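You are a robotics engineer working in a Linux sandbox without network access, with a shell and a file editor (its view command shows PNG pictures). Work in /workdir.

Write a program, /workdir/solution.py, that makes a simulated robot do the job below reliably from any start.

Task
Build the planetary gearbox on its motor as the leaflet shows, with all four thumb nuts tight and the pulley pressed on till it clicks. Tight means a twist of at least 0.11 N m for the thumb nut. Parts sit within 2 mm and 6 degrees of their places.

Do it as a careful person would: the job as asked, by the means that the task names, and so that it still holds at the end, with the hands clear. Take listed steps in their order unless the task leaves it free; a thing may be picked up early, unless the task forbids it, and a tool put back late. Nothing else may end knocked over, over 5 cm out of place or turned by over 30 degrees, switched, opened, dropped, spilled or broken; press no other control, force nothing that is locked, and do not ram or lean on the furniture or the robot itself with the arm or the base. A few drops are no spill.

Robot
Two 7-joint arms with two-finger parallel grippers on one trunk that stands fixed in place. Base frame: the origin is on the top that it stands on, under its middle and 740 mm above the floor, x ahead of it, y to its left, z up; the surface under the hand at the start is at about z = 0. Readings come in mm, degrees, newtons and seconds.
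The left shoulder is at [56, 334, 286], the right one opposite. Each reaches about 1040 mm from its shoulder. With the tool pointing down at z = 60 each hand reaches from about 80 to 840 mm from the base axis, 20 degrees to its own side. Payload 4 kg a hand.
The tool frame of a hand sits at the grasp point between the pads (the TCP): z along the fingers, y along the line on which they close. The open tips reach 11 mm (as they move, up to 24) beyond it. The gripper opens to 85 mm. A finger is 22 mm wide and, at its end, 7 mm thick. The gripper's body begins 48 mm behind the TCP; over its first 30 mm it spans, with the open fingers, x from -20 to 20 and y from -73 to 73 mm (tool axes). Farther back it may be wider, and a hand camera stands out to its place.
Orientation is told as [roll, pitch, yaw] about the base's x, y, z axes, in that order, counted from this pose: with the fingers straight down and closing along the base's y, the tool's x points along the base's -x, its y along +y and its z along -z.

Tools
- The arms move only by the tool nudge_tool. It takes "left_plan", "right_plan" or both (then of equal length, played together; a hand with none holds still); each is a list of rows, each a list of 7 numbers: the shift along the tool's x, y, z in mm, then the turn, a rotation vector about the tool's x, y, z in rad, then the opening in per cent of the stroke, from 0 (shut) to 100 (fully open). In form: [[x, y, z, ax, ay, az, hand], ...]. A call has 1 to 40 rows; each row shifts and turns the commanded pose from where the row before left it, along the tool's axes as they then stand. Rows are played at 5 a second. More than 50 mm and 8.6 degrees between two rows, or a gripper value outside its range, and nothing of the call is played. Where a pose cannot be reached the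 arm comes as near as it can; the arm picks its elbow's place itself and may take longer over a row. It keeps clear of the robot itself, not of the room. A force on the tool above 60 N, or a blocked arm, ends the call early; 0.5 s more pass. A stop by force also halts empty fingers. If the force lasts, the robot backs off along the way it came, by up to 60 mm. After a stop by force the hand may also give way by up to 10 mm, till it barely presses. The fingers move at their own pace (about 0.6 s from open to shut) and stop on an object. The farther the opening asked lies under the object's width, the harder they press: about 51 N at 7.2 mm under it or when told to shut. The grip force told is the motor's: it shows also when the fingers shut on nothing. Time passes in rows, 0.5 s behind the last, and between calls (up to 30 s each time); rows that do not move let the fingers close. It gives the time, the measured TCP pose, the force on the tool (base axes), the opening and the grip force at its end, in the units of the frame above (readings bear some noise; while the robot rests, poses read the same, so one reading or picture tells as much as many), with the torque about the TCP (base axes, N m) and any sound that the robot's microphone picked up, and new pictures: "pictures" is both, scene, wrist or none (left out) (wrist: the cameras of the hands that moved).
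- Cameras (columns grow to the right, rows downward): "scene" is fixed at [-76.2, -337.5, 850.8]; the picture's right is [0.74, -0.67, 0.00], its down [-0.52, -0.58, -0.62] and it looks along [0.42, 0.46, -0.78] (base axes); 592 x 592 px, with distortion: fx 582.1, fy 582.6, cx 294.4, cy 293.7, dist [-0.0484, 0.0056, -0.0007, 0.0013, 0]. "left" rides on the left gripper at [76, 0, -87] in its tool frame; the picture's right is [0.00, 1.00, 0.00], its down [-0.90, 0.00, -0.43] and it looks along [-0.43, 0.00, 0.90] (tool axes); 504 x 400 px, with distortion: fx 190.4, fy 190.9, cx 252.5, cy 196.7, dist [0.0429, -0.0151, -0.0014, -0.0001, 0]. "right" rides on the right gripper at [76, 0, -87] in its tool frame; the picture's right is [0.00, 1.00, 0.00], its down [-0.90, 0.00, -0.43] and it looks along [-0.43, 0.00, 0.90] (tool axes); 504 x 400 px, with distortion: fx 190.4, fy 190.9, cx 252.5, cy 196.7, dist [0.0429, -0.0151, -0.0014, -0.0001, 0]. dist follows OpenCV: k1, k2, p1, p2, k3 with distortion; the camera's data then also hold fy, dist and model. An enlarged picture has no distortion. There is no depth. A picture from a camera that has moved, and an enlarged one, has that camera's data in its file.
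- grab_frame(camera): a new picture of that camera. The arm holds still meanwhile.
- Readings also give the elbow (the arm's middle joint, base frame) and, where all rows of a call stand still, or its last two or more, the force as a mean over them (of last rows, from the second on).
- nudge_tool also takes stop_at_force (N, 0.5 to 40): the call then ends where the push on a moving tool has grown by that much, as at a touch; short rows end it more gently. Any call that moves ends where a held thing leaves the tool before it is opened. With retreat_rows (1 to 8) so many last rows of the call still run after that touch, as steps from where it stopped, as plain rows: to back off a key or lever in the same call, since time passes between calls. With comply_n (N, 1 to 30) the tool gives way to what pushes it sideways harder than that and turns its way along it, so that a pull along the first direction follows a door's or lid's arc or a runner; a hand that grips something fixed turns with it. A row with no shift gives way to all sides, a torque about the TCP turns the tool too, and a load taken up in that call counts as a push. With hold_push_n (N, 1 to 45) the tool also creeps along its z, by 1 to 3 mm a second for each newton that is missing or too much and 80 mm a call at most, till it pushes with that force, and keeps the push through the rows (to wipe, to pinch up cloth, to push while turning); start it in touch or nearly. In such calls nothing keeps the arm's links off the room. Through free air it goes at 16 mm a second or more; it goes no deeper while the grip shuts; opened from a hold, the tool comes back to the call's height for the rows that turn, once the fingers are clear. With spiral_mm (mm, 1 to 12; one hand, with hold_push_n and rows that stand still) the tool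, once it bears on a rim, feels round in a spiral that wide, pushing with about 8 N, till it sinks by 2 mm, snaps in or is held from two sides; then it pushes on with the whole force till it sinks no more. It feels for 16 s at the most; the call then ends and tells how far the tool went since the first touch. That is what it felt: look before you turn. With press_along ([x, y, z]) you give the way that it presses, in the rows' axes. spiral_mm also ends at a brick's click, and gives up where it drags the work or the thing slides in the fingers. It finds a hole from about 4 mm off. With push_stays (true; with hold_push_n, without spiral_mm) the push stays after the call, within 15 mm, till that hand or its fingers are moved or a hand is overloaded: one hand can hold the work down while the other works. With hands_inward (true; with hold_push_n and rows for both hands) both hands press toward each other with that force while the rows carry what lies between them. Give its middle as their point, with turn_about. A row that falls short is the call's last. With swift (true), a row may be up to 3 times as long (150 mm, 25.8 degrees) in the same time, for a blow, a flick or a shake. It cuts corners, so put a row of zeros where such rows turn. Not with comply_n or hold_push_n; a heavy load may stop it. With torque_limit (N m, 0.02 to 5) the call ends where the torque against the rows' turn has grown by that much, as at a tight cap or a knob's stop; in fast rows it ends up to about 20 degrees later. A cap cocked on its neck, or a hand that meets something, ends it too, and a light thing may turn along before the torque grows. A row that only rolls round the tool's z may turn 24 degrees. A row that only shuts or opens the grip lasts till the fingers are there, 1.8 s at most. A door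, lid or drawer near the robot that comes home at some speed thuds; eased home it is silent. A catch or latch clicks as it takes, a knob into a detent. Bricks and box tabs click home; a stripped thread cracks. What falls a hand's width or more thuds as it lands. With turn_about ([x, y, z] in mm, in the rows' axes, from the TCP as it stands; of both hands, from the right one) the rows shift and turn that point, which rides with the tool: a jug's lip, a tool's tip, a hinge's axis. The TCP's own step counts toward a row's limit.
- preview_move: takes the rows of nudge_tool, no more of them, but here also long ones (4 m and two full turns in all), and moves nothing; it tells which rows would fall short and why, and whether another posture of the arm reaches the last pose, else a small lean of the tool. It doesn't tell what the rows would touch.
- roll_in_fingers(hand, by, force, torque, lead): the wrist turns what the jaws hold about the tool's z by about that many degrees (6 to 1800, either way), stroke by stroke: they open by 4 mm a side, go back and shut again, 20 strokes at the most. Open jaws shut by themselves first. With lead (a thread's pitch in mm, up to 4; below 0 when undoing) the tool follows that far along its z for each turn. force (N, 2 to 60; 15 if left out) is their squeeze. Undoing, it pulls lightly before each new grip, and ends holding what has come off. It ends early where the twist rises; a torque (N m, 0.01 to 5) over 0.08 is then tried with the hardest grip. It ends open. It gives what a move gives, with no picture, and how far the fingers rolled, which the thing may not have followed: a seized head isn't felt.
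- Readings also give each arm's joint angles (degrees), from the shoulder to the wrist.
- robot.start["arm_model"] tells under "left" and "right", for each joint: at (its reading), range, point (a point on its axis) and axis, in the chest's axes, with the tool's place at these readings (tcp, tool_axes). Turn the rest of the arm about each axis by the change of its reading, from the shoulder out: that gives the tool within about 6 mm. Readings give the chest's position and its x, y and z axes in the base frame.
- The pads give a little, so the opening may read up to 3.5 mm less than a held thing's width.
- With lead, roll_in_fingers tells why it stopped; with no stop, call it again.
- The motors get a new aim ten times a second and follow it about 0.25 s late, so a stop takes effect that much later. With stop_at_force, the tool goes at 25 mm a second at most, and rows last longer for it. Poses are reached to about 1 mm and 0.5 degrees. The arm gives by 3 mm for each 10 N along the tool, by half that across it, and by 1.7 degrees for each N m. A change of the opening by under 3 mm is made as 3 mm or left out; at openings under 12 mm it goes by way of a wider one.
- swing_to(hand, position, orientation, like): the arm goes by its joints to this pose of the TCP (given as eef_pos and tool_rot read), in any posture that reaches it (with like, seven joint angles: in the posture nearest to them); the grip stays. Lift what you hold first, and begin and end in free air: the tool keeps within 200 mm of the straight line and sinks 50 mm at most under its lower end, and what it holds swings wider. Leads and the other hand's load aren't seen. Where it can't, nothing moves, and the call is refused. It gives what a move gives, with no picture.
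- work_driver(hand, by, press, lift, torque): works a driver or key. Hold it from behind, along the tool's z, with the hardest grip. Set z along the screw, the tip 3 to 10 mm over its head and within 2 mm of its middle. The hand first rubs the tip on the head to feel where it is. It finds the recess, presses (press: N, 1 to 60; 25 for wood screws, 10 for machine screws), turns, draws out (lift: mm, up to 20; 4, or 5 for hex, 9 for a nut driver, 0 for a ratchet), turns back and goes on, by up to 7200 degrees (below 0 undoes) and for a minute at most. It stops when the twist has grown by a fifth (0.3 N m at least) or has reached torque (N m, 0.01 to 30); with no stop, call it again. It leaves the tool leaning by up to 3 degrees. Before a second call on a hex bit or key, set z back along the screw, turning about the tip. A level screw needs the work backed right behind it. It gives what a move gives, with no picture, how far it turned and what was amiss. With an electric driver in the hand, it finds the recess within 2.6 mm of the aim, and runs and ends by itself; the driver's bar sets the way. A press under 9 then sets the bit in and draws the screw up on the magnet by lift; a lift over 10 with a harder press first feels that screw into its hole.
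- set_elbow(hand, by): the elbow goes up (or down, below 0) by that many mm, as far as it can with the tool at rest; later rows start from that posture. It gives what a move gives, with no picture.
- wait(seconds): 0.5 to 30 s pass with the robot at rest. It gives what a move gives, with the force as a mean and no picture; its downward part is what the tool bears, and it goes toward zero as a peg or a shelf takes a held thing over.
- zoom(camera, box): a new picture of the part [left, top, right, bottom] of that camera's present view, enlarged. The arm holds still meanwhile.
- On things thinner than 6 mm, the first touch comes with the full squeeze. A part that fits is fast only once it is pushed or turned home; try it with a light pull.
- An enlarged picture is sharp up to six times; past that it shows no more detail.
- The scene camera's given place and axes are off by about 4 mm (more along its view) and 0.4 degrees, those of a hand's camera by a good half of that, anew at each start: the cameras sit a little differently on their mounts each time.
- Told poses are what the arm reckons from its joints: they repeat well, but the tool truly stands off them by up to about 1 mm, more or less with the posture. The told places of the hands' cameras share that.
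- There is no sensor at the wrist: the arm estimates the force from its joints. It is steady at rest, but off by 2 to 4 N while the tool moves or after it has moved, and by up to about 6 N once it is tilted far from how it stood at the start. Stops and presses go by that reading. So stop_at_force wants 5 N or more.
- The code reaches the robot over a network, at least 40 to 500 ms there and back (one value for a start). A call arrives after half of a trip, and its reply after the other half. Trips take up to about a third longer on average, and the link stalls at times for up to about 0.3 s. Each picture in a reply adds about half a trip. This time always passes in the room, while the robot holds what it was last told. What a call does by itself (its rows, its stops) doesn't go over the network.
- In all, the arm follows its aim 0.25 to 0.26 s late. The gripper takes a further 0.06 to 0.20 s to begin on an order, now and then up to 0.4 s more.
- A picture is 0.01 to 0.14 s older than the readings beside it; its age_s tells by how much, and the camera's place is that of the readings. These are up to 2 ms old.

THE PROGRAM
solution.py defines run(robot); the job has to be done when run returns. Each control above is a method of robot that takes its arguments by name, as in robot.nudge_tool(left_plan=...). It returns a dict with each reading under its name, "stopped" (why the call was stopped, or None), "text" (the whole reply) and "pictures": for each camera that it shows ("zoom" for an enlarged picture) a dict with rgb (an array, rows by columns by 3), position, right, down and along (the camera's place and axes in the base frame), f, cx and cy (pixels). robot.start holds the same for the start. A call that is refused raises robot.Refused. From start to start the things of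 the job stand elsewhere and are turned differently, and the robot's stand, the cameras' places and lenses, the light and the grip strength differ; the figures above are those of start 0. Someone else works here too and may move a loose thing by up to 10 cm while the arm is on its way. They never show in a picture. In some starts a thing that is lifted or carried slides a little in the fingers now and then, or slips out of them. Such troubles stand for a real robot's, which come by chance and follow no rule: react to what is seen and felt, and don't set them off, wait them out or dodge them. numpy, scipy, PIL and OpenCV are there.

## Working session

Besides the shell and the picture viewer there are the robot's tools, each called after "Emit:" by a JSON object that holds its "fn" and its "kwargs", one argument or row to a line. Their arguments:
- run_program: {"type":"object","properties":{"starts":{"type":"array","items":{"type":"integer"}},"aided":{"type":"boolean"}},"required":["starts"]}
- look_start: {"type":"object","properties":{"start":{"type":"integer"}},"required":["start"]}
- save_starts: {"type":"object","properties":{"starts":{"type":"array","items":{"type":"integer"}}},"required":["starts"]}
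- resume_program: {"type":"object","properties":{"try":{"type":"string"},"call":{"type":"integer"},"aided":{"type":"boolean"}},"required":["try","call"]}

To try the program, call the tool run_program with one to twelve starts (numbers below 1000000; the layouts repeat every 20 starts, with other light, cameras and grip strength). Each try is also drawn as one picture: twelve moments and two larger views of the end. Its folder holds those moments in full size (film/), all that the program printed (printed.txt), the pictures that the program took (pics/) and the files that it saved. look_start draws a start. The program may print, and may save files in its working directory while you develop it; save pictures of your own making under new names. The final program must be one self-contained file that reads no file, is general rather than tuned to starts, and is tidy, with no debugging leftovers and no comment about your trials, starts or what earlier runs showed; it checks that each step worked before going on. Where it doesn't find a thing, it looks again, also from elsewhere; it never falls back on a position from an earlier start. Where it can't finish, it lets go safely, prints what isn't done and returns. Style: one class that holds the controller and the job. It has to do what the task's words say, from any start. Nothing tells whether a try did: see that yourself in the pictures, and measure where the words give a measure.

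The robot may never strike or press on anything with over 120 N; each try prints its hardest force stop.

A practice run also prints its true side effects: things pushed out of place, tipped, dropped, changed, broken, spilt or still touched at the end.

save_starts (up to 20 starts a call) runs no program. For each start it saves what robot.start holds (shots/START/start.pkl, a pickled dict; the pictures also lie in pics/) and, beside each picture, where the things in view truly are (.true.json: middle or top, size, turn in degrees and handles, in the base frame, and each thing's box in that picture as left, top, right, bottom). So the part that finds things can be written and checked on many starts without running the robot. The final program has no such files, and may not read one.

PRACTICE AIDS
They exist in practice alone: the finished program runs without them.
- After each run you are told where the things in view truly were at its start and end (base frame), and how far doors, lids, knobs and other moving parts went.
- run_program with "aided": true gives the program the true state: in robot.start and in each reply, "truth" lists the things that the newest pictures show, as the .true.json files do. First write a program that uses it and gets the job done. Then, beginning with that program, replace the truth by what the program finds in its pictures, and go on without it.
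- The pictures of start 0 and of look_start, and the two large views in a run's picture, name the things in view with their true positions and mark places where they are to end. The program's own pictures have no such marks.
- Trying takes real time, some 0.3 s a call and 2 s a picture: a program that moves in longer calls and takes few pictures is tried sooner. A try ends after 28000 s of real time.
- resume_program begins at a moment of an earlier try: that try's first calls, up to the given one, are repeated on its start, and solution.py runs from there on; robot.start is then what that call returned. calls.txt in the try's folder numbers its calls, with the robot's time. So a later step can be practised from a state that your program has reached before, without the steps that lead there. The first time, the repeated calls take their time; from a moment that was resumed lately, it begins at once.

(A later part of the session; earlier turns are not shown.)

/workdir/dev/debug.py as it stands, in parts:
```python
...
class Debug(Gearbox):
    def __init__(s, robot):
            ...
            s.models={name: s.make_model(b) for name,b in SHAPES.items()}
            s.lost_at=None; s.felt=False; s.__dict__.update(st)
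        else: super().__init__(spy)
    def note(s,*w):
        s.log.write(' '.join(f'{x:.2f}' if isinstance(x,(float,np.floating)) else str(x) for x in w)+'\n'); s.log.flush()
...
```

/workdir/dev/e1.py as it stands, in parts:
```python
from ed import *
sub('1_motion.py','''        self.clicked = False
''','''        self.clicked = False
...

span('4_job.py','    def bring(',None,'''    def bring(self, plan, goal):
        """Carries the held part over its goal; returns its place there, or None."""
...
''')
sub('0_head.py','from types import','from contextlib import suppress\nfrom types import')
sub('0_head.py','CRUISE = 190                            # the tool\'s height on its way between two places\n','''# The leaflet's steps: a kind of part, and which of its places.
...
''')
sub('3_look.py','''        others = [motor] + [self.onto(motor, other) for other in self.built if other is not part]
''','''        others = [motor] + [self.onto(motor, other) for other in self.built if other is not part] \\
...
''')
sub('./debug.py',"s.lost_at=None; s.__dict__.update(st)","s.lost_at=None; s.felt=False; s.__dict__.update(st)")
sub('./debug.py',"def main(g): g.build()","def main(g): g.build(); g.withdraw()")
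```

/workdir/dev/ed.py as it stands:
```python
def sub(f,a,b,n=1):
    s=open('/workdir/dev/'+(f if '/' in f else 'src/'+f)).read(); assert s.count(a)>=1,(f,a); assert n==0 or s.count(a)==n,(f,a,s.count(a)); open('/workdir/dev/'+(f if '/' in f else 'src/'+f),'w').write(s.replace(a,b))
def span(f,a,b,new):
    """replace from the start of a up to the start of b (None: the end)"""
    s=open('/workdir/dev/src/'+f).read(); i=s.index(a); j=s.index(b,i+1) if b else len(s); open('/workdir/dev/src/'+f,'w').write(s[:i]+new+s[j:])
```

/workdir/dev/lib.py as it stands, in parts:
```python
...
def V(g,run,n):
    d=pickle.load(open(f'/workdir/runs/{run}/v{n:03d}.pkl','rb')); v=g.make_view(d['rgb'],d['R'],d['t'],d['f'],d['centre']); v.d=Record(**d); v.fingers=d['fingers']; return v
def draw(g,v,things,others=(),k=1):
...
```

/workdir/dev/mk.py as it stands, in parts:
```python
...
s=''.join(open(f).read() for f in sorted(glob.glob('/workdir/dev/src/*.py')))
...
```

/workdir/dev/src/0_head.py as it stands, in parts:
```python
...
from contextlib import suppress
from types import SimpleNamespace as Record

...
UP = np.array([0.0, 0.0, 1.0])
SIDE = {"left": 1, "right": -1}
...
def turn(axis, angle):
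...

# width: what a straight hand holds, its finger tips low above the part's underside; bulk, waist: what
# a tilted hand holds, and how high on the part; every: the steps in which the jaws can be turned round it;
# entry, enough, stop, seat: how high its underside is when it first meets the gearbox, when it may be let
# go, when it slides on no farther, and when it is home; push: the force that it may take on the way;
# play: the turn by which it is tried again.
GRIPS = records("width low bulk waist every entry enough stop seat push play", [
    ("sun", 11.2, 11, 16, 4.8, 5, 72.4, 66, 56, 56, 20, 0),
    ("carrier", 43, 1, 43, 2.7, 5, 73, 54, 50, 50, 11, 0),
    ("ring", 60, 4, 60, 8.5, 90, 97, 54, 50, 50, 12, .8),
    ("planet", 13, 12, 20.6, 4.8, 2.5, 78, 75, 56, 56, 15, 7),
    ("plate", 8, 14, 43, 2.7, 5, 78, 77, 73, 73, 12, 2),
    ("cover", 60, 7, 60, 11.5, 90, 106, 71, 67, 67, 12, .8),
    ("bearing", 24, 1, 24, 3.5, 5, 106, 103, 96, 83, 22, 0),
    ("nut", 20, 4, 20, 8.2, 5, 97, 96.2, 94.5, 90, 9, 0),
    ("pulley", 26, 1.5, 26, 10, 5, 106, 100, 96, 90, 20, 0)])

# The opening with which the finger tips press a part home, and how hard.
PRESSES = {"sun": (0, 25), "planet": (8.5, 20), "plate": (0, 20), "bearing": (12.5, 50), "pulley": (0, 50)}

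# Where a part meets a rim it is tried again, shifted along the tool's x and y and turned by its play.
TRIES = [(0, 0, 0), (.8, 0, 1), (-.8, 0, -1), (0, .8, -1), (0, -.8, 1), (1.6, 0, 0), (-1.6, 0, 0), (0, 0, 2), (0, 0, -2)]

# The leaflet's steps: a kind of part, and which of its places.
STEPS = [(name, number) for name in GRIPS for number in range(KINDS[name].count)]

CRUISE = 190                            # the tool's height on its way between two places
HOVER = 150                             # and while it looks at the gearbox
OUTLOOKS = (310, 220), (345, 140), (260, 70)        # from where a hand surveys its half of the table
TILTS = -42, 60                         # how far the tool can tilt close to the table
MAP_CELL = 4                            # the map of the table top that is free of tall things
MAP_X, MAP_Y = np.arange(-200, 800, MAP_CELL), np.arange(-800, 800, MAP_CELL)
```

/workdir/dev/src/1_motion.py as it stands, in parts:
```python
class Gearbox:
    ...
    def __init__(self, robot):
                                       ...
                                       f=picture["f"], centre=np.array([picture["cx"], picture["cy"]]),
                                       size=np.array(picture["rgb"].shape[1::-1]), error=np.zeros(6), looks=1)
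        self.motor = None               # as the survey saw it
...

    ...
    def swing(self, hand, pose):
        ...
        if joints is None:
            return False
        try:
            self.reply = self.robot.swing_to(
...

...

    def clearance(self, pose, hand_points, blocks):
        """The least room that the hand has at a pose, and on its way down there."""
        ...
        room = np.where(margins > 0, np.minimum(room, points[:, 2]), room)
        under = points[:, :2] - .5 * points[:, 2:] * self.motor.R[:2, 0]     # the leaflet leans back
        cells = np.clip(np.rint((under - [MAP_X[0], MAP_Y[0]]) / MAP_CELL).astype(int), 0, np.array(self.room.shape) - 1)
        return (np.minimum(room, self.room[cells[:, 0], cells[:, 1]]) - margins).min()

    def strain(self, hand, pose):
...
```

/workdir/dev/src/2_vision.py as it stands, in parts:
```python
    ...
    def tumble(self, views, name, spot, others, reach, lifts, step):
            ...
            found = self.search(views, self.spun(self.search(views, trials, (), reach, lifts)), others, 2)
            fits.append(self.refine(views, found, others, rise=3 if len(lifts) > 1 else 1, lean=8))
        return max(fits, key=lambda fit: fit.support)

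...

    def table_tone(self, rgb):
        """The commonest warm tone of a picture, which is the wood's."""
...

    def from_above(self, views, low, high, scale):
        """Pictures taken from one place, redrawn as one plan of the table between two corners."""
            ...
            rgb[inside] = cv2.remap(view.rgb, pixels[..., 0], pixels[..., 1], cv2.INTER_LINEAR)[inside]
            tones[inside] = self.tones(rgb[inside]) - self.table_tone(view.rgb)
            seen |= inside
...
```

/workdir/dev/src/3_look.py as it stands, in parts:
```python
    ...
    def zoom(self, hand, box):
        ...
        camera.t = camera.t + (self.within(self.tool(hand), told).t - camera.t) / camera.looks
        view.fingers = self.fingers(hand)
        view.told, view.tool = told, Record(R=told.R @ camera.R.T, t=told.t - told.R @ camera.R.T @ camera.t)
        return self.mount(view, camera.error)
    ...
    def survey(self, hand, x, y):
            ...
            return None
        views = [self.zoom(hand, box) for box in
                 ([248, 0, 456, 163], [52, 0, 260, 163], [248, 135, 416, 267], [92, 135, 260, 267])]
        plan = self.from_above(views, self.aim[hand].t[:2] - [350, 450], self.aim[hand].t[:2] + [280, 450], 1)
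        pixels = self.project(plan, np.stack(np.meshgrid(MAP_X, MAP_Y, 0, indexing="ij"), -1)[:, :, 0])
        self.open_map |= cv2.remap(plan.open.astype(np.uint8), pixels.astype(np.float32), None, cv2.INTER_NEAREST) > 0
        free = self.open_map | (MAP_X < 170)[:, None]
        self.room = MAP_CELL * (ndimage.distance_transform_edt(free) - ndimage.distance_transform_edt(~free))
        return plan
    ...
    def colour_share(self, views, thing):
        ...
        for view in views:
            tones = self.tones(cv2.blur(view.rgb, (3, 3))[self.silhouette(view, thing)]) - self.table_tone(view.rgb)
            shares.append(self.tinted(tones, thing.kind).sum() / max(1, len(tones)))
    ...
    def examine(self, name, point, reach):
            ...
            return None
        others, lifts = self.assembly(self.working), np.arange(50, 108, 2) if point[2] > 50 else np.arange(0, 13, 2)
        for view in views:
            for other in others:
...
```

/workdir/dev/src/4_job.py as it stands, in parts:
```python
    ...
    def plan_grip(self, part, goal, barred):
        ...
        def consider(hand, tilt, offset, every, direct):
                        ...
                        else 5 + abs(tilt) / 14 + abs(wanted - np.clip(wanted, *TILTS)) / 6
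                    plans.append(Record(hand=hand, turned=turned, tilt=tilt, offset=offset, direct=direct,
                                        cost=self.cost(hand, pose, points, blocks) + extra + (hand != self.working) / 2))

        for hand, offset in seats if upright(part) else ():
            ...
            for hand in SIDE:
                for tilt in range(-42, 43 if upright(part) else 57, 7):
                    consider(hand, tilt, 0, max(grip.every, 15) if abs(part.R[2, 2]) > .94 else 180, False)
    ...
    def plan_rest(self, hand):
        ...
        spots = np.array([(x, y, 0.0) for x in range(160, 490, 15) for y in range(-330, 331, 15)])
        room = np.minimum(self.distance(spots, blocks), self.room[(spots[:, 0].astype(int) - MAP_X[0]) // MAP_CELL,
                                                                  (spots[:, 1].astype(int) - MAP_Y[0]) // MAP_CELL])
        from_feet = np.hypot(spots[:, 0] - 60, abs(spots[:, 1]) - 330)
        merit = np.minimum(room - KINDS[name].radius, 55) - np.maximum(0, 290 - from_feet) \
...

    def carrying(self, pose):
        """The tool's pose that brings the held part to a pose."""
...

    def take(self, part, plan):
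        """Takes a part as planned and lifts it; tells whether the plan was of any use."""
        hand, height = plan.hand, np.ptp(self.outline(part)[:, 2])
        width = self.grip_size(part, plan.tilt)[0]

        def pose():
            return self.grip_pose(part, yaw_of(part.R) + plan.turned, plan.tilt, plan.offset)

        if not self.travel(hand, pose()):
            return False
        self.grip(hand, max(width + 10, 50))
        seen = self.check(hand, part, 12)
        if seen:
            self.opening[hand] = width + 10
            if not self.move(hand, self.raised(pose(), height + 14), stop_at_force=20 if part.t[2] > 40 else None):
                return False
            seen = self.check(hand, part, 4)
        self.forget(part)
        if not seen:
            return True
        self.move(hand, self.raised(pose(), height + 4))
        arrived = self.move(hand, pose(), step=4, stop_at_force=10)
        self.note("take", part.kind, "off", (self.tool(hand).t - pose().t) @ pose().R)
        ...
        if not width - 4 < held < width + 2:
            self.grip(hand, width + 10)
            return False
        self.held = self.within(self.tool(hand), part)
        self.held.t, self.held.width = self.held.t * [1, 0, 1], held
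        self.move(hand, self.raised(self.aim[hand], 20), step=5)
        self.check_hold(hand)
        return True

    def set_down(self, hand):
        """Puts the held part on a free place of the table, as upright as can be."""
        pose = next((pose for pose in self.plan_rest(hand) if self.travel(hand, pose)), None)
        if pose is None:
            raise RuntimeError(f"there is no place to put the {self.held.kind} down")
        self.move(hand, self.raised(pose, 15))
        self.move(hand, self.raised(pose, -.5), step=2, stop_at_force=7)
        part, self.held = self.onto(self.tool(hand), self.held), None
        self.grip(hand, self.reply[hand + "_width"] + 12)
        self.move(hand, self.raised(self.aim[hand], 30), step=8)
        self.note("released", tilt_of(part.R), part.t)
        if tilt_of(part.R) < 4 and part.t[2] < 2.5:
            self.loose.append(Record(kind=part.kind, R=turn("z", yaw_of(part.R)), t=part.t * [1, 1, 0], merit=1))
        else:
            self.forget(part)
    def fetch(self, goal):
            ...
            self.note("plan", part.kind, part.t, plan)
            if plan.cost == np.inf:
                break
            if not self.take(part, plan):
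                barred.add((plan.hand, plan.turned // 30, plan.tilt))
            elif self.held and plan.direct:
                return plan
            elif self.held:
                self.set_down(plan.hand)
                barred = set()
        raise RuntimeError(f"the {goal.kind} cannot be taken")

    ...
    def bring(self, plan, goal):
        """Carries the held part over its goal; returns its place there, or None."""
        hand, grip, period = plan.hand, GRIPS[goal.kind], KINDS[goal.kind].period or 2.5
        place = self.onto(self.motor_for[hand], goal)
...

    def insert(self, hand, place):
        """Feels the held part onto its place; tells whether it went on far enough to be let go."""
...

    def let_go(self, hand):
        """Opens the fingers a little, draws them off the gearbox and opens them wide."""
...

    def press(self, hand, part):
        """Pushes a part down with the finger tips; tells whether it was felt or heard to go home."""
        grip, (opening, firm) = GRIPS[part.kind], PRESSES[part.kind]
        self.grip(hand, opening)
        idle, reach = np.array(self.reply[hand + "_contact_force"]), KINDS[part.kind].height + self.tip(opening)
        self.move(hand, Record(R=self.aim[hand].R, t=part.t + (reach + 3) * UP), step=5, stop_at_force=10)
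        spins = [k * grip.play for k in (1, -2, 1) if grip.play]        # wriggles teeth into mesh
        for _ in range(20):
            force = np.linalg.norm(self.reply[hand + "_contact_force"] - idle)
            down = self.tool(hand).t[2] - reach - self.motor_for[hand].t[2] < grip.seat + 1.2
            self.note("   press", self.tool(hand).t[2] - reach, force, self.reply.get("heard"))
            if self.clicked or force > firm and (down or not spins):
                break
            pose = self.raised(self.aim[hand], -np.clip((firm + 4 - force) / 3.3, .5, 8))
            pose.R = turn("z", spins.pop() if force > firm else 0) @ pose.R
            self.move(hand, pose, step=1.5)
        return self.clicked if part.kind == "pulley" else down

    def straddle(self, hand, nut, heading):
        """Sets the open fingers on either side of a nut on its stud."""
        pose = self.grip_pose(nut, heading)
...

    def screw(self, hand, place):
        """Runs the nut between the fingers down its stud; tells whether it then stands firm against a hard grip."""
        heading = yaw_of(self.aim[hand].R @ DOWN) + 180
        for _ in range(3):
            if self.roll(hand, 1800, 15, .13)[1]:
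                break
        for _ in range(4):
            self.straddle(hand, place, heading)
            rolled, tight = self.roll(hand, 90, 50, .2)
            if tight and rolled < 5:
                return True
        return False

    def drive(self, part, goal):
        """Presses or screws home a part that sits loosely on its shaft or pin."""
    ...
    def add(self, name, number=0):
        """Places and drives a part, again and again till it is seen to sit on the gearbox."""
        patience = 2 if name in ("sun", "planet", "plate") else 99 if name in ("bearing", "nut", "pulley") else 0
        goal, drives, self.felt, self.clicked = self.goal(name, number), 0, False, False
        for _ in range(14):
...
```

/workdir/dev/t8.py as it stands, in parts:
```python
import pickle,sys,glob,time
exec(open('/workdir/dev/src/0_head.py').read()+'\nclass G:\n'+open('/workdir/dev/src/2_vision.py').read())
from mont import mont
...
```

View /workdir/dev/m.png

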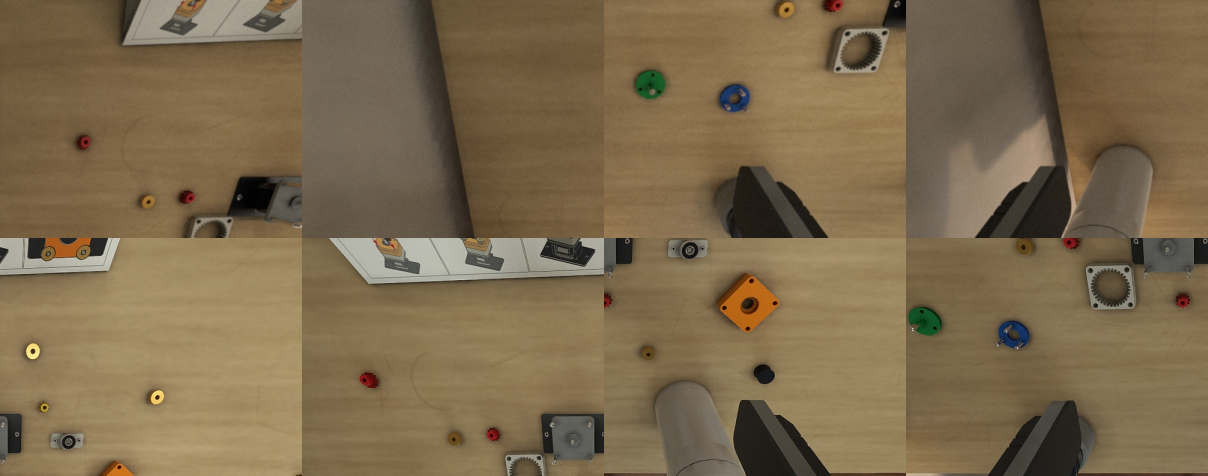

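```bash
cd /workdir/dev && grep -h '^plan' ../runs/027_start{1,5,8,11,12,14,15}/log.txt | sed 's/.*direct=\([A-Za-z]*\), cost=np.float64(\([0-9.]*\)).*/\1 \2/' | sort -k2 -n | tail -12 | awk '{printf "%s %.1f; ", $1, $2}'; cat > e2.py <<'EOF'
from ed import *
# A: parts rest on something
sub('2_vision.py','''            fits.append(self.refine(views, found, others, rise=3 if len(lifts) > 1 else 1, lean=8))
''','''            fit = self.refine(views, found, others, rise=3 if len(lifts) > 1 else 1, lean=8)
            lowest = self.outline(fit)[:, 2].min()
            sunk = np.clip(lowest, lifts[0], lifts[-1]) - lowest
            fits.append(fit if abs(sunk) < 1 else self.refine(views, self.raised(fit, sunk), others, rise=.02, lean=2))
''')
sub('3_look.py','''        others, lifts = self.assembly(self.working), np.arange(50, 108, 2) if point[2] > 50 else np.arange(0, 13, 2)
''','''        others = self.assembly(self.working)
        alone = self.distance(point[None] * [1, 1, 0], self.blocks(others + self.loose + self.fixed))[0] > reach + 8
        lifts = np.arange(50, 108, 2) if point[2] > 50 else [0] if alone else np.arange(0, 25, 2)
''')
# B: the wood's tone
span('2_vision.py','    def table_tone(','    def from_above(','''    def table_tone(self, rgb, wood):
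        """The wood's tone in a picture: near one that is known, or else the commonest warm one."""
        tones = self.tones(cv2.blur(rgb, (5, 5))[::4, ::4]).reshape(-1, 3)
        tones = tones[tones[:, 2] > 3.6]
        if wood is None:
            counts, reds, yellows = np.histogram2d(tones[:, 0], tones[:, 1], 50, [(-.1, .4), (-.1, .65)])
            warmth = np.clip((reds[:-1, None] + yellows[:-1]) / .3, .05, 1) ** 2
            i, j = np.unravel_index((ndimage.gaussian_filter(counts, 1.5) * warmth).argmax(), counts.shape)
            wood = np.array([reds[i], yellows[j], np.median(tones[:, 2])])
        near = (abs(tones[:, :2] - wood[:2]) < .07).all(1)
        return np.median(tones[near], 0) if near.mean() > .05 else wood

''')
sub('2_vision.py','self.tones(rgb[inside]) - self.table_tone(view.rgb)','self.tones(rgb[inside]) - view.wood')
sub('3_look.py','- self.table_tone(view.rgb)','- view.wood')
sub('3_look.py','''        view.fingers = self.fingers(hand)
''','''        view.fingers, view.wood = self.fingers(hand), self.table_tone(view.rgb, camera.wood)
        if camera.wood is None:
            camera.wood = view.wood
''')
sub('1_motion.py','error=np.zeros(6), looks=1)','error=np.zeros(6), looks=1,\n                                       wood=None)')
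sub('3_look.py','''        views = [self.zoom(hand, box) for box in
                 ([248, 0, 456, 163], [52, 0, 260, 163], [248, 135, 416, 267], [92, 135, 260, 267])]
''','''        boxes = [[248, 0, 456, 163], [52, 0, 260, 163]][::SIDE[hand]] + [[248, 135, 416, 267], [92, 135, 260, 267]]
        views = [self.zoom(hand, box) for box in boxes]          # first the one that surely shows the wood
''')
sub('3_look.py','''        free = self.open_map | (MAP_X < 170)[:, None]
''','''        free = self.open_map.copy()                              # by the robot, only walls bound the room
        free[MAP_X < 170] = free[abs(MAP_X - 200) < 70].any(0) | (abs(MAP_Y) < 390)
''')
sub('1_motion.py','''        under = points[:, :2] - .5 * points[:, 2:] * self.motor.R[:2, 0]     # the leaflet leans back
        cells = np.clip(np.rint((under - [MAP_X[0], MAP_Y[0]]) / MAP_CELL).astype(int), 0, np.array(self.room.shape) - 1)
        return (np.minimum(room, self.room[cells[:, 0], cells[:, 1]]) - margins).min()
''','''        return (np.minimum(room, self.room_at(points)) - margins).min()
''')
sub('1_motion.py','''    def clearance(self''','''    def room_at(self, points):
        """Each point's distance from the walls and from the leaflet, which leans back."""
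        under = points[:, :2] - .5 * points[:, 2:] * self.motor.R[:2, 0]
        cells = np.rint((under - [MAP_X[0], MAP_Y[0]]) / MAP_CELL).astype(int)
        return self.room[tuple(np.clip(cells, 0, np.array(self.room.shape) - 1).T)]

    def clearance(self''')
sub('4_job.py','''        room = np.minimum(self.distance(spots, blocks), self.room[(spots[:, 0].astype(int) - MAP_X[0]) // MAP_CELL,
                                                                  (spots[:, 1].astype(int) - MAP_Y[0]) // MAP_CELL])
''','''        room = np.minimum(self.distance(spots, blocks), self.room_at(spots))
''')
sub('3_look.py','''                        and self.cost(hand, pose, hand_points, blocks) < 4 \\
''','''                        and self.room_at(pose.t[None])[0] > 110 and self.cost(hand, pose, hand_points, blocks) < 4 \\
''')
# C: sweeping
sub('4_job.py','''    def carrying(self''','''    def plan_sweep(self, part):
        """The best stroke with the backs of the shut fingers that pushes a part to where there is more room."""
        radius, points, plans = KINDS[part.kind].radius, self.hand_points(0, 0), []
        foot = np.r_[self.middle(part)[:2], self.outline(part)[:, 2].min() + 1]
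        for hand in SIDE:
            blocks = self.surroundings(hand, part)
            for heading, way in product(yaw_of(self.motor.R) + np.arange(0, 360, 30), (1, -1)):
                ahead, across = np.c_[polar(1, heading + np.array([90 * way, 0])), [0, 0]]
                path = foot + np.linspace(0, SWEEP, 9)[:, None] * ahead
                room = np.minimum(self.distance(path, blocks, 6), self.room_at(path))
                if room.min() < min(room[0], radius) - 1.5:
                    continue
                for tilt, back, low in product((0, 35, 50), (0, 5, 10), (.5, 5)):
                    R = self.pointing(heading, tilt)
                    start = foot + (low + self.sag(tilt)) * UP - (radius + 16) * ahead - back * across - self.tip(0) * R[:, 2]
                    poses = [Record(R=R, t=start + length * ahead) for length in np.linspace(0, SWEEP + 8, 4)]
                    cost = max(self.cost(hand, pose, points, blocks) for pose in poses)
                    plans.append(Record(hand=hand, poses=poses, end=path[-1], tight=cost,
                                        cost=cost + (back + low) / 5 - min(room[-1] - radius, 45) / 4))
        return min((plan for plan in plans if plan.tight < TIGHT), key=lambda plan: plan.cost, default=None)

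    def carrying(self''')
span('4_job.py','    def take(','        self.move(hand, self.raised(pose(), height + 4))','''    def take(self, part, plan):
        """Takes a part as planned and lifts it, if it still lies there."""
        hand, height = plan.hand, np.ptp(self.outline(part)[:, 2])
        width = self.grip_size(part, plan.tilt)[0]
        guard = 15 if plan.tight > 4 or part.t[2] > 40 else None

        def pose():
            return self.grip_pose(part, yaw_of(part.R) + plan.turned, plan.tilt, plan.offset)

        if not self.travel(hand, pose()):
            return
        self.grip(hand, max(width + 10, 50))
        seen = self.check(hand, part, 12)
        if seen:
            self.grip(hand, width + 10)
            if not self.move(hand, self.raised(pose(), height + 14), stop_at_force=guard):
                return
            seen = self.check(hand, part, 4)
        self.forget(part)
        if not seen:
            return
''')
sub('4_job.py','''        self.move(hand, self.raised(pose(), height + 4))
''','''        self.move(hand, self.raised(pose(), height + 4), stop_at_force=guard)
''')
sub('4_job.py','''> 2.5:
            return False''','''> 2.5:
            return''')
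sub('4_job.py','''            self.grip(hand, width + 10)
            return False
''','''            self.grip(hand, width + 10)
            return
''')
sub('4_job.py','''        self.check_hold(hand)
        return True

''','''        self.check_hold(hand)

    def sweep(self, part):
        """Pushes a part out of a place where the fingers cannot get round it; tells whether there was a way."""
        plan = self.plan_sweep(part)
        self.note("sweep", plan)
        if plan is None or not self.travel(plan.hand, plan.poses[0]):
            return False
        self.grip(plan.hand, 0)
        if self.move(plan.hand, plan.poses[0], step=5, stop_at_force=10):
            self.move(plan.hand, plan.poses[-1], step=3, stop_at_force=15)
        self.rise(plan.hand, 120, step=5, stop_at_force=15)
        self.forget(part)
        self.lost_at = plan.end
        return True

''')
sub('4_job.py','''            if plan.cost == np.inf:
                break
            if not self.take(part, plan):
                barred.add((plan.hand, plan.turned // 30, plan.tilt))
            elif self.held and plan.direct:
                return plan
            elif self.held:
                self.set_down(plan.hand)
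                barred = set()
''','''            if plan.tight > TIGHT and part.t[2] < 20 and self.sweep(part):
                barred = set()
                continue
            if plan.tight > 5 * TIGHT:
                break
            self.take(part, plan)
            if not self.held:
                barred.add((plan.hand, plan.turned // 30, plan.tilt))
            elif plan.direct:
                return plan
            else:
                self.set_down(plan.hand)
                barred = set()
''')
sub('4_job.py','''                    plans.append(Record(hand=hand, turned=turned, tilt=tilt, offset=offset, direct=direct,
                                        cost=self.cost(hand, pose, points, blocks) + extra + (hand != self.working) / 2))
''','''                    tight = self.cost(hand, pose, points, blocks)
                    plans.append(Record(hand=hand, turned=turned, tilt=tilt, offset=offset, direct=direct,
                                        tight=tight, cost=tight + extra + (hand != self.working) / 2))
''')
sub('4_job.py','for tilt in range(-42, 43 if upright(part) else 57, 7):','for tilt in range(TILTS[0], TILTS[1], 7):')
sub('0_head.py','from types import','from itertools import product\nfrom types import')
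sub('0_head.py','MAP_CELL = 4 ','''TIGHT = 16                              # the cost of a pose at which the hand would touch something
SWEEP = 80                              # how far a part is pushed out of a corner
MAP_CELL = 4 ''')
# D: planets pass the sun gear's hub
span('4_job.py','    def insert(','    def let_go(','''    def lower(self, hand, place, grip):
        """Feels the held part down over its place; returns how high it then is, or None if it will not go on."""
        height, axes = grip.entry + 1, self.aim[hand].R
        outward = np.copysign(1, (place.t - self.motor.t) @ axes[:, 0])
        for i, (x, y, spin) in enumerate(TRIES):
            trial = Record(R=turn("z", spin * grip.play) @ place.R, t=place.t + axes @ [x * outward, y, 0])
            self.line_up(hand, trial, height)
            self.move(hand, self.raised(self.aim[hand], grip.stop - 3 - height), step=2.5, stop_at_force=grip.push)
            depth = self.depth(hand)
            self.note("   lower", (x, y, spin), depth, self.reply[hand + "_contact_force"], self.reply["stopped"] and "stopped")
            if depth < grip.enough or i > 1 and depth < grip.at_least:
                return depth
            height = depth + 2.5
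        return None

    def insert(self, hand, place):
        """Puts the held part on its place; tells whether it went on far enough to be let go."""
        if place.kind == "planet":      # its teeth would catch on the sun gear's hub, so a gap passes that first
            x, y, _ = place.t - self.motor_for[hand].t
            bearing = np.degrees(np.arctan2(y, x))
            shy = Record(R=turn("z", wrap(bearing + 15 - yaw_of(place.R), 30)) @ place.R,
                         t=place.t + np.r_[polar(.4, bearing), 0])
            if self.lower(hand, shy, FITS["pin"]) is None:
                return False
        depth = self.lower(hand, place, FITS[place.kind])
        self.felt = depth is not None and depth < FITS[place.kind].seat + 1.2
        if depth is not None and place.kind == "plate":         # the carrier is set straight, as the leaflet has it
            askew = wrap(yaw_of(self.motor_for[hand].R.T @ place.R), 120)
            self.move(hand, Record(R=turn("z", -askew) @ self.aim[hand].R, t=self.tool(hand).t + UP))
        return depth is not None

''')
span('0_head.py','# width: what a straight hand','# The opening with which','''# width: what a straight hand holds, its finger tips low above the part's underside; bulk, waist: what
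# a tilted hand holds, and how high on the part; every: the steps in which the jaws can be turned round it.
GRIPS = records("width low bulk waist every", [
    ("sun", 11.2, 11, 16, 4.8, 5),
    ("carrier", 43, 1, 43, 2.7, 5),
    ("ring", 60, 4, 60, 8.5, 90),
    ("planet", 13, 12, 20.6, 4.8, 2.5),
    ("plate", 8, 14, 43, 2.7, 5),
    ("cover", 60, 7, 60, 11.5, 90),
    ("bearing", 24, 1, 24, 3.5, 5),
    ("nut", 20, 4, 20, 8.2, 5),
    ("pulley", 26, 1.5, 26, 10, 5)])

# Heights of a part's underside. entry: where it first meets the gearbox; at_least, enough: where it may be let
# go after some tries, and at once; stop: where it slides on no farther; seat: where it is home. push: the force
# that it may take on the way; play: the turn by which it is tried again. A planet goes onto its pin, then into mesh.
FITS = records("entry at_least enough stop seat push play", [
    ("sun", 72.4, 70.8, 66, 56, 56, 20, 0),
    ("carrier", 73, 71.4, 55, 50, 50, 11, 0),
    ("ring", 97, 95.4, 55, 50, 50, 12, .8),
    ("pin", 78, 71, 71, 72, 56, 11, 2),
    ("planet", 68.5, 69, 61, 56, 56, 15, 7),
    ("plate", 78, 77, 77, 73, 73, 12, 2),
    ("cover", 106, 104.4, 72, 67, 67, 12, .8),
    ("bearing", 106, 104.4, 103, 96, 83, 22, 0),
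    ("nut", 97, 96.2, 96.2, 94.5, 90, 9, 0),
    ("pulley", 106, 104.4, 100, 96, 90, 20, 0)])

''')
EOF
python e2.py; grep -n 'entry\|\.seat\|\.play\|\.stop\b' src/[1-4]*.py | cut -c1-190
```

```text
False 7.0; False 7.1; False 7.1; False 7.2; False 7.4; False 7.4; False 7.5; False 7.5; False 7.7; False 8.3; False 12.4; False 13.4; src/3_look.py:244:        for height in np.arange(goal.t[2], GRIPS[goal.kind].entry + 4, 6):
src/4_job.py:47:        seats = {(hand, offset): self.seat_costs(hand, goal, offset) for hand in SIDE for offset in offsets}
src/4_job.py:234:        seats = self.seat_costs(hand, goal, plan.offset)
src/4_job.py:236:        over = self.carrying(self.raised(place, grip.entry + 9 - goal.t[2]))
src/4_job.py:246:        height, axes = grip.entry + 1, self.aim[hand].R
src/4_job.py:249:            trial = Record(R=turn("z", spin * grip.play) @ place.R, t=place.t + axes @ [x * outward, y, 0])
src/4_job.py:251:            self.move(hand, self.raised(self.aim[hand], grip.stop - 3 - height), step=2.5, stop_at_force=grip.push)
src/4_job.py:269:        self.felt = depth is not None and depth < FITS[place.kind].seat + 1.2
src/4_job.py:286:        costs = {hand: self.seat_costs(hand, goal, 0) + (hand != self.working) / 2 for hand in SIDE}
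src/4_job.py:300:        spins = [k * grip.play for k in (1, -2, 1) if grip.play]        # wriggles teeth into mesh
src/4_job.py:303:            down = self.tool(hand).t[2] - reach - self.motor_for[hand].t[2] < grip.seat + 1.2
src/4_job.py:373:                self.hover(Record(kind="pulley", R=np.eye(3), t=GRIPS["pulley"].seat * UP))
src/4_job.py:378:        return Record(kind=name, R=turn("z", yaw), t=np.r_[at, GRIPS[name].seat])
src/4_job.py:384:            and goal.t[2] - 3.5 < part.t[2] < GRIPS[part.kind].entry + .5
src/4_job.py:399:            if self.seated(seen, goal):
src/4_job.py:415:                if seen.score > .3 and (self.seated(seen, goal) or self.started(seen, goal) and drives < patience):
```

```bash
cd /workdir/dev && cat > e3.py <<'EOF'
from ed import *
sub('0_head.py','''    ("pin", 78, 71, 71, 72, 56, 11, 2),
    ("planet", 68.5, 69, 61, 56, 56, 15, 7),
''','''    ("planet", 78, 71, 71, 72, 56, 11, 2),
    ("mesh", 68.5, 69, 61, 56, 56, 15, 7),
''')
span('0_head.py','# The opening with which','# Where a part meets','''# The opening with which the finger tips press a part home, how hard, and by how much they wriggle it.
PRESSES = records("opening firm wriggle", [
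    ("sun", 0, 25, 0), ("planet", 8.5, 20, 9), ("plate", 0, 20, 2), ("bearing", 12.5, 50, 0), ("pulley", 0, 50, 0)])

''')
sub('3_look.py','GRIPS[goal.kind].entry','FITS[goal.kind].entry')
sub('4_job.py','GRIPS["pulley"].seat','FITS["pulley"].seat')
sub('4_job.py','GRIPS[name].seat','FITS[name].seat')
sub('4_job.py','GRIPS[part.kind].entry','FITS[part.kind].entry')
sub('4_job.py','hand, grip, period = plan.hand, GRIPS[goal.kind], KINDS[goal.kind].period or 2.5','hand, period = plan.hand, KINDS[goal.kind].period or 2.5')
sub('4_job.py','grip.entry + 9 - goal.t[2]','FITS[goal.kind].entry + 9 - goal.t[2]')
span('4_job.py','    def lower(','    def let_go(','''    def lower(self, hand, place, fit):
        """Feels the held part down over its place; tells whether it went on far enough."""
        height, axes = fit.entry + 1, self.aim[hand].R
        outward = np.copysign(1, (place.t - self.motor.t) @ axes[:, 0])
        for i, (x, y, spin) in enumerate(TRIES):
            trial = Record(R=turn("z", spin * fit.play) @ place.R, t=place.t + axes @ [x * outward, y, 0])
            self.line_up(hand, trial, height)
            self.move(hand, self.raised(self.aim[hand], fit.stop - 3 - height), step=2.5, stop_at_force=fit.push)
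            depth = self.depth(hand)
            self.note("   lower", (x, y, spin), depth, self.reply[hand + "_contact_force"], self.reply["stopped"] and "stopped")
            if depth < fit.enough or i > 1 and depth < fit.at_least:
                self.felt = depth < fit.seat + 1.2
                return True
            height = depth + 2.5
        return False

    def insert(self, hand, place):
        """Puts the held part on its place; tells whether it went on far enough to be let go."""
        motor = self.motor_for[hand]
        if place.kind == "planet":      # its teeth would catch on the sun gear's hub, so a gap passes that first
            bearing = np.degrees(np.arctan2(*(place.t - motor.t)[1::-1]))
            shy = Record(R=turn("z", wrap(bearing + 15 - yaw_of(place.R), 30)) @ place.R,
                         t=place.t + np.r_[polar(.4, bearing), 0])
            return self.lower(hand, shy, FITS["planet"]) and self.lower(hand, place, FITS["mesh"])
        if not self.lower(hand, place, FITS[place.kind]):
            return False
        if place.kind == "plate":       # it turns the carrier back to where the leaflet has it
            askew = wrap(yaw_of(motor.R.T @ place.R), 120)
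            self.move(hand, Record(R=turn("z", -askew) @ self.aim[hand].R, t=self.tool(hand).t + UP))
        return True

''')
span('4_job.py','    def press(','    def straddle(','''    def press(self, hand, part):
        """Pushes a part down with the finger tips; tells whether it was felt or heard to go home."""
        press = PRESSES[part.kind]
        self.grip(hand, press.opening)
        idle, reach = np.array(self.reply[hand + "_contact_force"]), KINDS[part.kind].height + self.tip(press.opening)
        self.move(hand, Record(R=self.aim[hand].R, t=part.t + (reach + 3) * UP), step=5, stop_at_force=10)
        spins = [k * press.wriggle for k in (1, -2, 1) if press.wriggle]
        for _ in range(20):
            force, tool, aim = self.reply[hand + "_contact_force"] - idle, self.tool(hand), self.aim[hand]
            down = tool.t[2] - reach - self.motor_for[hand].t[2] < FITS[part.kind].seat + 1.2
            firm = force[2] > press.firm
            self.note("   press", tool.t[2] - reach, force[2], self.reply.get("heard"), force[:2], (tool.t - part.t)[:2])
            if self.clicked or firm and (down or not spins):
                break
            aside = .8 * (part.t - tool.t + .15 * force)[:2]             # the arm bends sideways under the load
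            deeper = np.clip((press.firm + 4 - force[2]) / 3.3, .5, 8)
            self.move(hand, Record(R=turn("z", spins.pop() if firm else 0) @ aim.R, t=aim.t + np.r_[aside, -deeper]), step=1.5)
        return self.clicked if part.kind == "pulley" else down

''')
span('4_job.py','    def screw(','    def drive(','''    def screw(self, hand, place):
        """Runs the nut between the fingers down its stud; tells whether it then stands firm against a hard grip."""
        heading, stops = yaw_of(self.aim[hand].R @ DOWN) + 180, 0
        if not any(self.roll(hand, 1800, 15, .13)[1] for _ in range(3)):
            return False
        for _ in range(6):
            self.straddle(hand, place, heading)
            rolled, tight = self.roll(hand, 90, 50, .18)
            stops += tight
            if tight and rolled < 5 or stops > 1:
                return True
        return False

''')
sub('4_job.py','''        patience = 2 if name in ("sun", "planet", "plate") else 99 if name in ("bearing", "nut", "pulley") else 0
''','''        patience = 5 if name in ("bearing", "pulley") else 2 if name in (*PRESSES, "nut") else 0
''')
sub('4_job.py','''                if seen.score > .3 and (self.seated(seen, goal) or self.started(seen, goal) and drives < patience):
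''','''                pressable = name in PRESSES and drives < patience and self.started(seen, goal)
                if seen.score > .3 and (self.seated(seen, goal) or pressable):
''')
sub('./debug.py',"s.__dict__.update(st)\n","s.__dict__.update(st)\n            for c in s.camera.values(): c.wood=getattr(c,'wood',None)\n")
sub('./lib.py',"v.fingers=d['fingers'];","v.fingers=d['fingers']; v.wood=g.table_tone(v.rgb,None);")
EOF
python e3.py; python mk.py debug; cat x3.py
```

```text
1572 lines
def main(g):
    if not g.motor:
        g.find_motor()
        for h in SIDE: g.calibrate(h)
    data=[]
    ok=g.check
    g.check=lambda hand,part,reach: ok(hand,part,reach) if upright(part) and not hasattr(part,'fake') else True
    TILTS_=None
    for name in NAMES:
      try:
        goal=Record(kind=name,R=np.eye(3),t=np.r_[0,0,GRIPS[name].seat])
        part=g.choose(name); H=KINDS[name].height
        for step in range(2):
            # pretend that the part is the other way up, so that standing it up lays it down
            if name=='plate' and step: break
            real=part; flip=Record(kind=name,R=turn('x',180),t=np.r_[0,0,H])
            if step==0:
                best=None
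                for hand in SIDE:
                    for tilt in (-35,-28):
                        w=g.grip_size(part,tilt)[0]; pts=g.hand_points(w+10,w); bl=g.surroundings(hand,part)
                        for turned in np.arange(0,360,max(15,GRIPS[name].every)):
                            c=g.cost(hand,g.grip_pose(part,yaw_of(part.R)+turned,tilt),pts,bl)
                            if best is None or c<best.cost: best=Record(hand=hand,turned=turned,tilt=tilt,offset=0,direct=False,cost=c)
                plan=best
                if plan.cost>30: g.set_down(g.fetch(goal).hand); raise RuntimeError('no plan')
            else:
                r=g.righting; g.righting=lambda a: r(-a); plan=g.plan_grip(part,goal,set()); g.righting=r
            g.note('plan',name,plan); hand=plan.hand
            if not g.take(part,plan): raise RuntimeError('not taken')
            r=g.righting; g.righting=(lambda a: plan.tilt+90) if step==0 else (lambda a: r(-a))
            pose=g.plan_rest(hand); g.righting=r
            g.travel(hand,pose); g.move(hand,g.raised(pose,12)); g.move(hand,g.raised(pose,-.5),step=2,stop_at_force=7)
            part=g.onto(g.tool(hand),g.held); g.held=None; g.grip(hand,g.reply[hand+'_width']+12); g.move(hand,g.raised(g.aim[hand],30),step=8)
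            g.note('released',tilt_of(part.R),'drop',g.outline(part)[:,2].min(),'tool',tilt_of(DOWN@pose.R))
            g.rise(hand); g.grip(hand,85)
            mid=g.middle(part); views=g.circle(hand,np.r_[mid[:2],8],KINDS[name].radius+25)
            c=[x for x in g.robot.truth if TRUE.get(x['name'])==name]; x=min(c,key=lambda x:np.linalg.norm(np.array(x['centre'][:2])-mid[:2]))
            g.note('data',name,step,mid,x['centre'],x['tilt'],x['yaw'],[v.n for v in views])
            data.append(dict(name=name,part=part,true=x,views=[v.n for v in views])); pickle.dump(data,open('data.pkl','wb'))
            Rr=turn('z',yaw_of(part.R))@turn('y',x['tilt'])@turn('z',KINDS[name].period/2*(name not in('ring','cover')))
            part=g.resting(name,Rr,np.r_[x['centre'][:2],0]); part.merit=0; g.loose.append(part)
            if abs(x['tilt']-100)>30: break
      except (RuntimeError,InterruptedError) as e:
        g.note('failed',name,e); h=g.working; g.rise(h); g.grip(h,85)
NAMES=('nut','pulley','sun','planet','bearing','carrier','plate','ring','cover')
```

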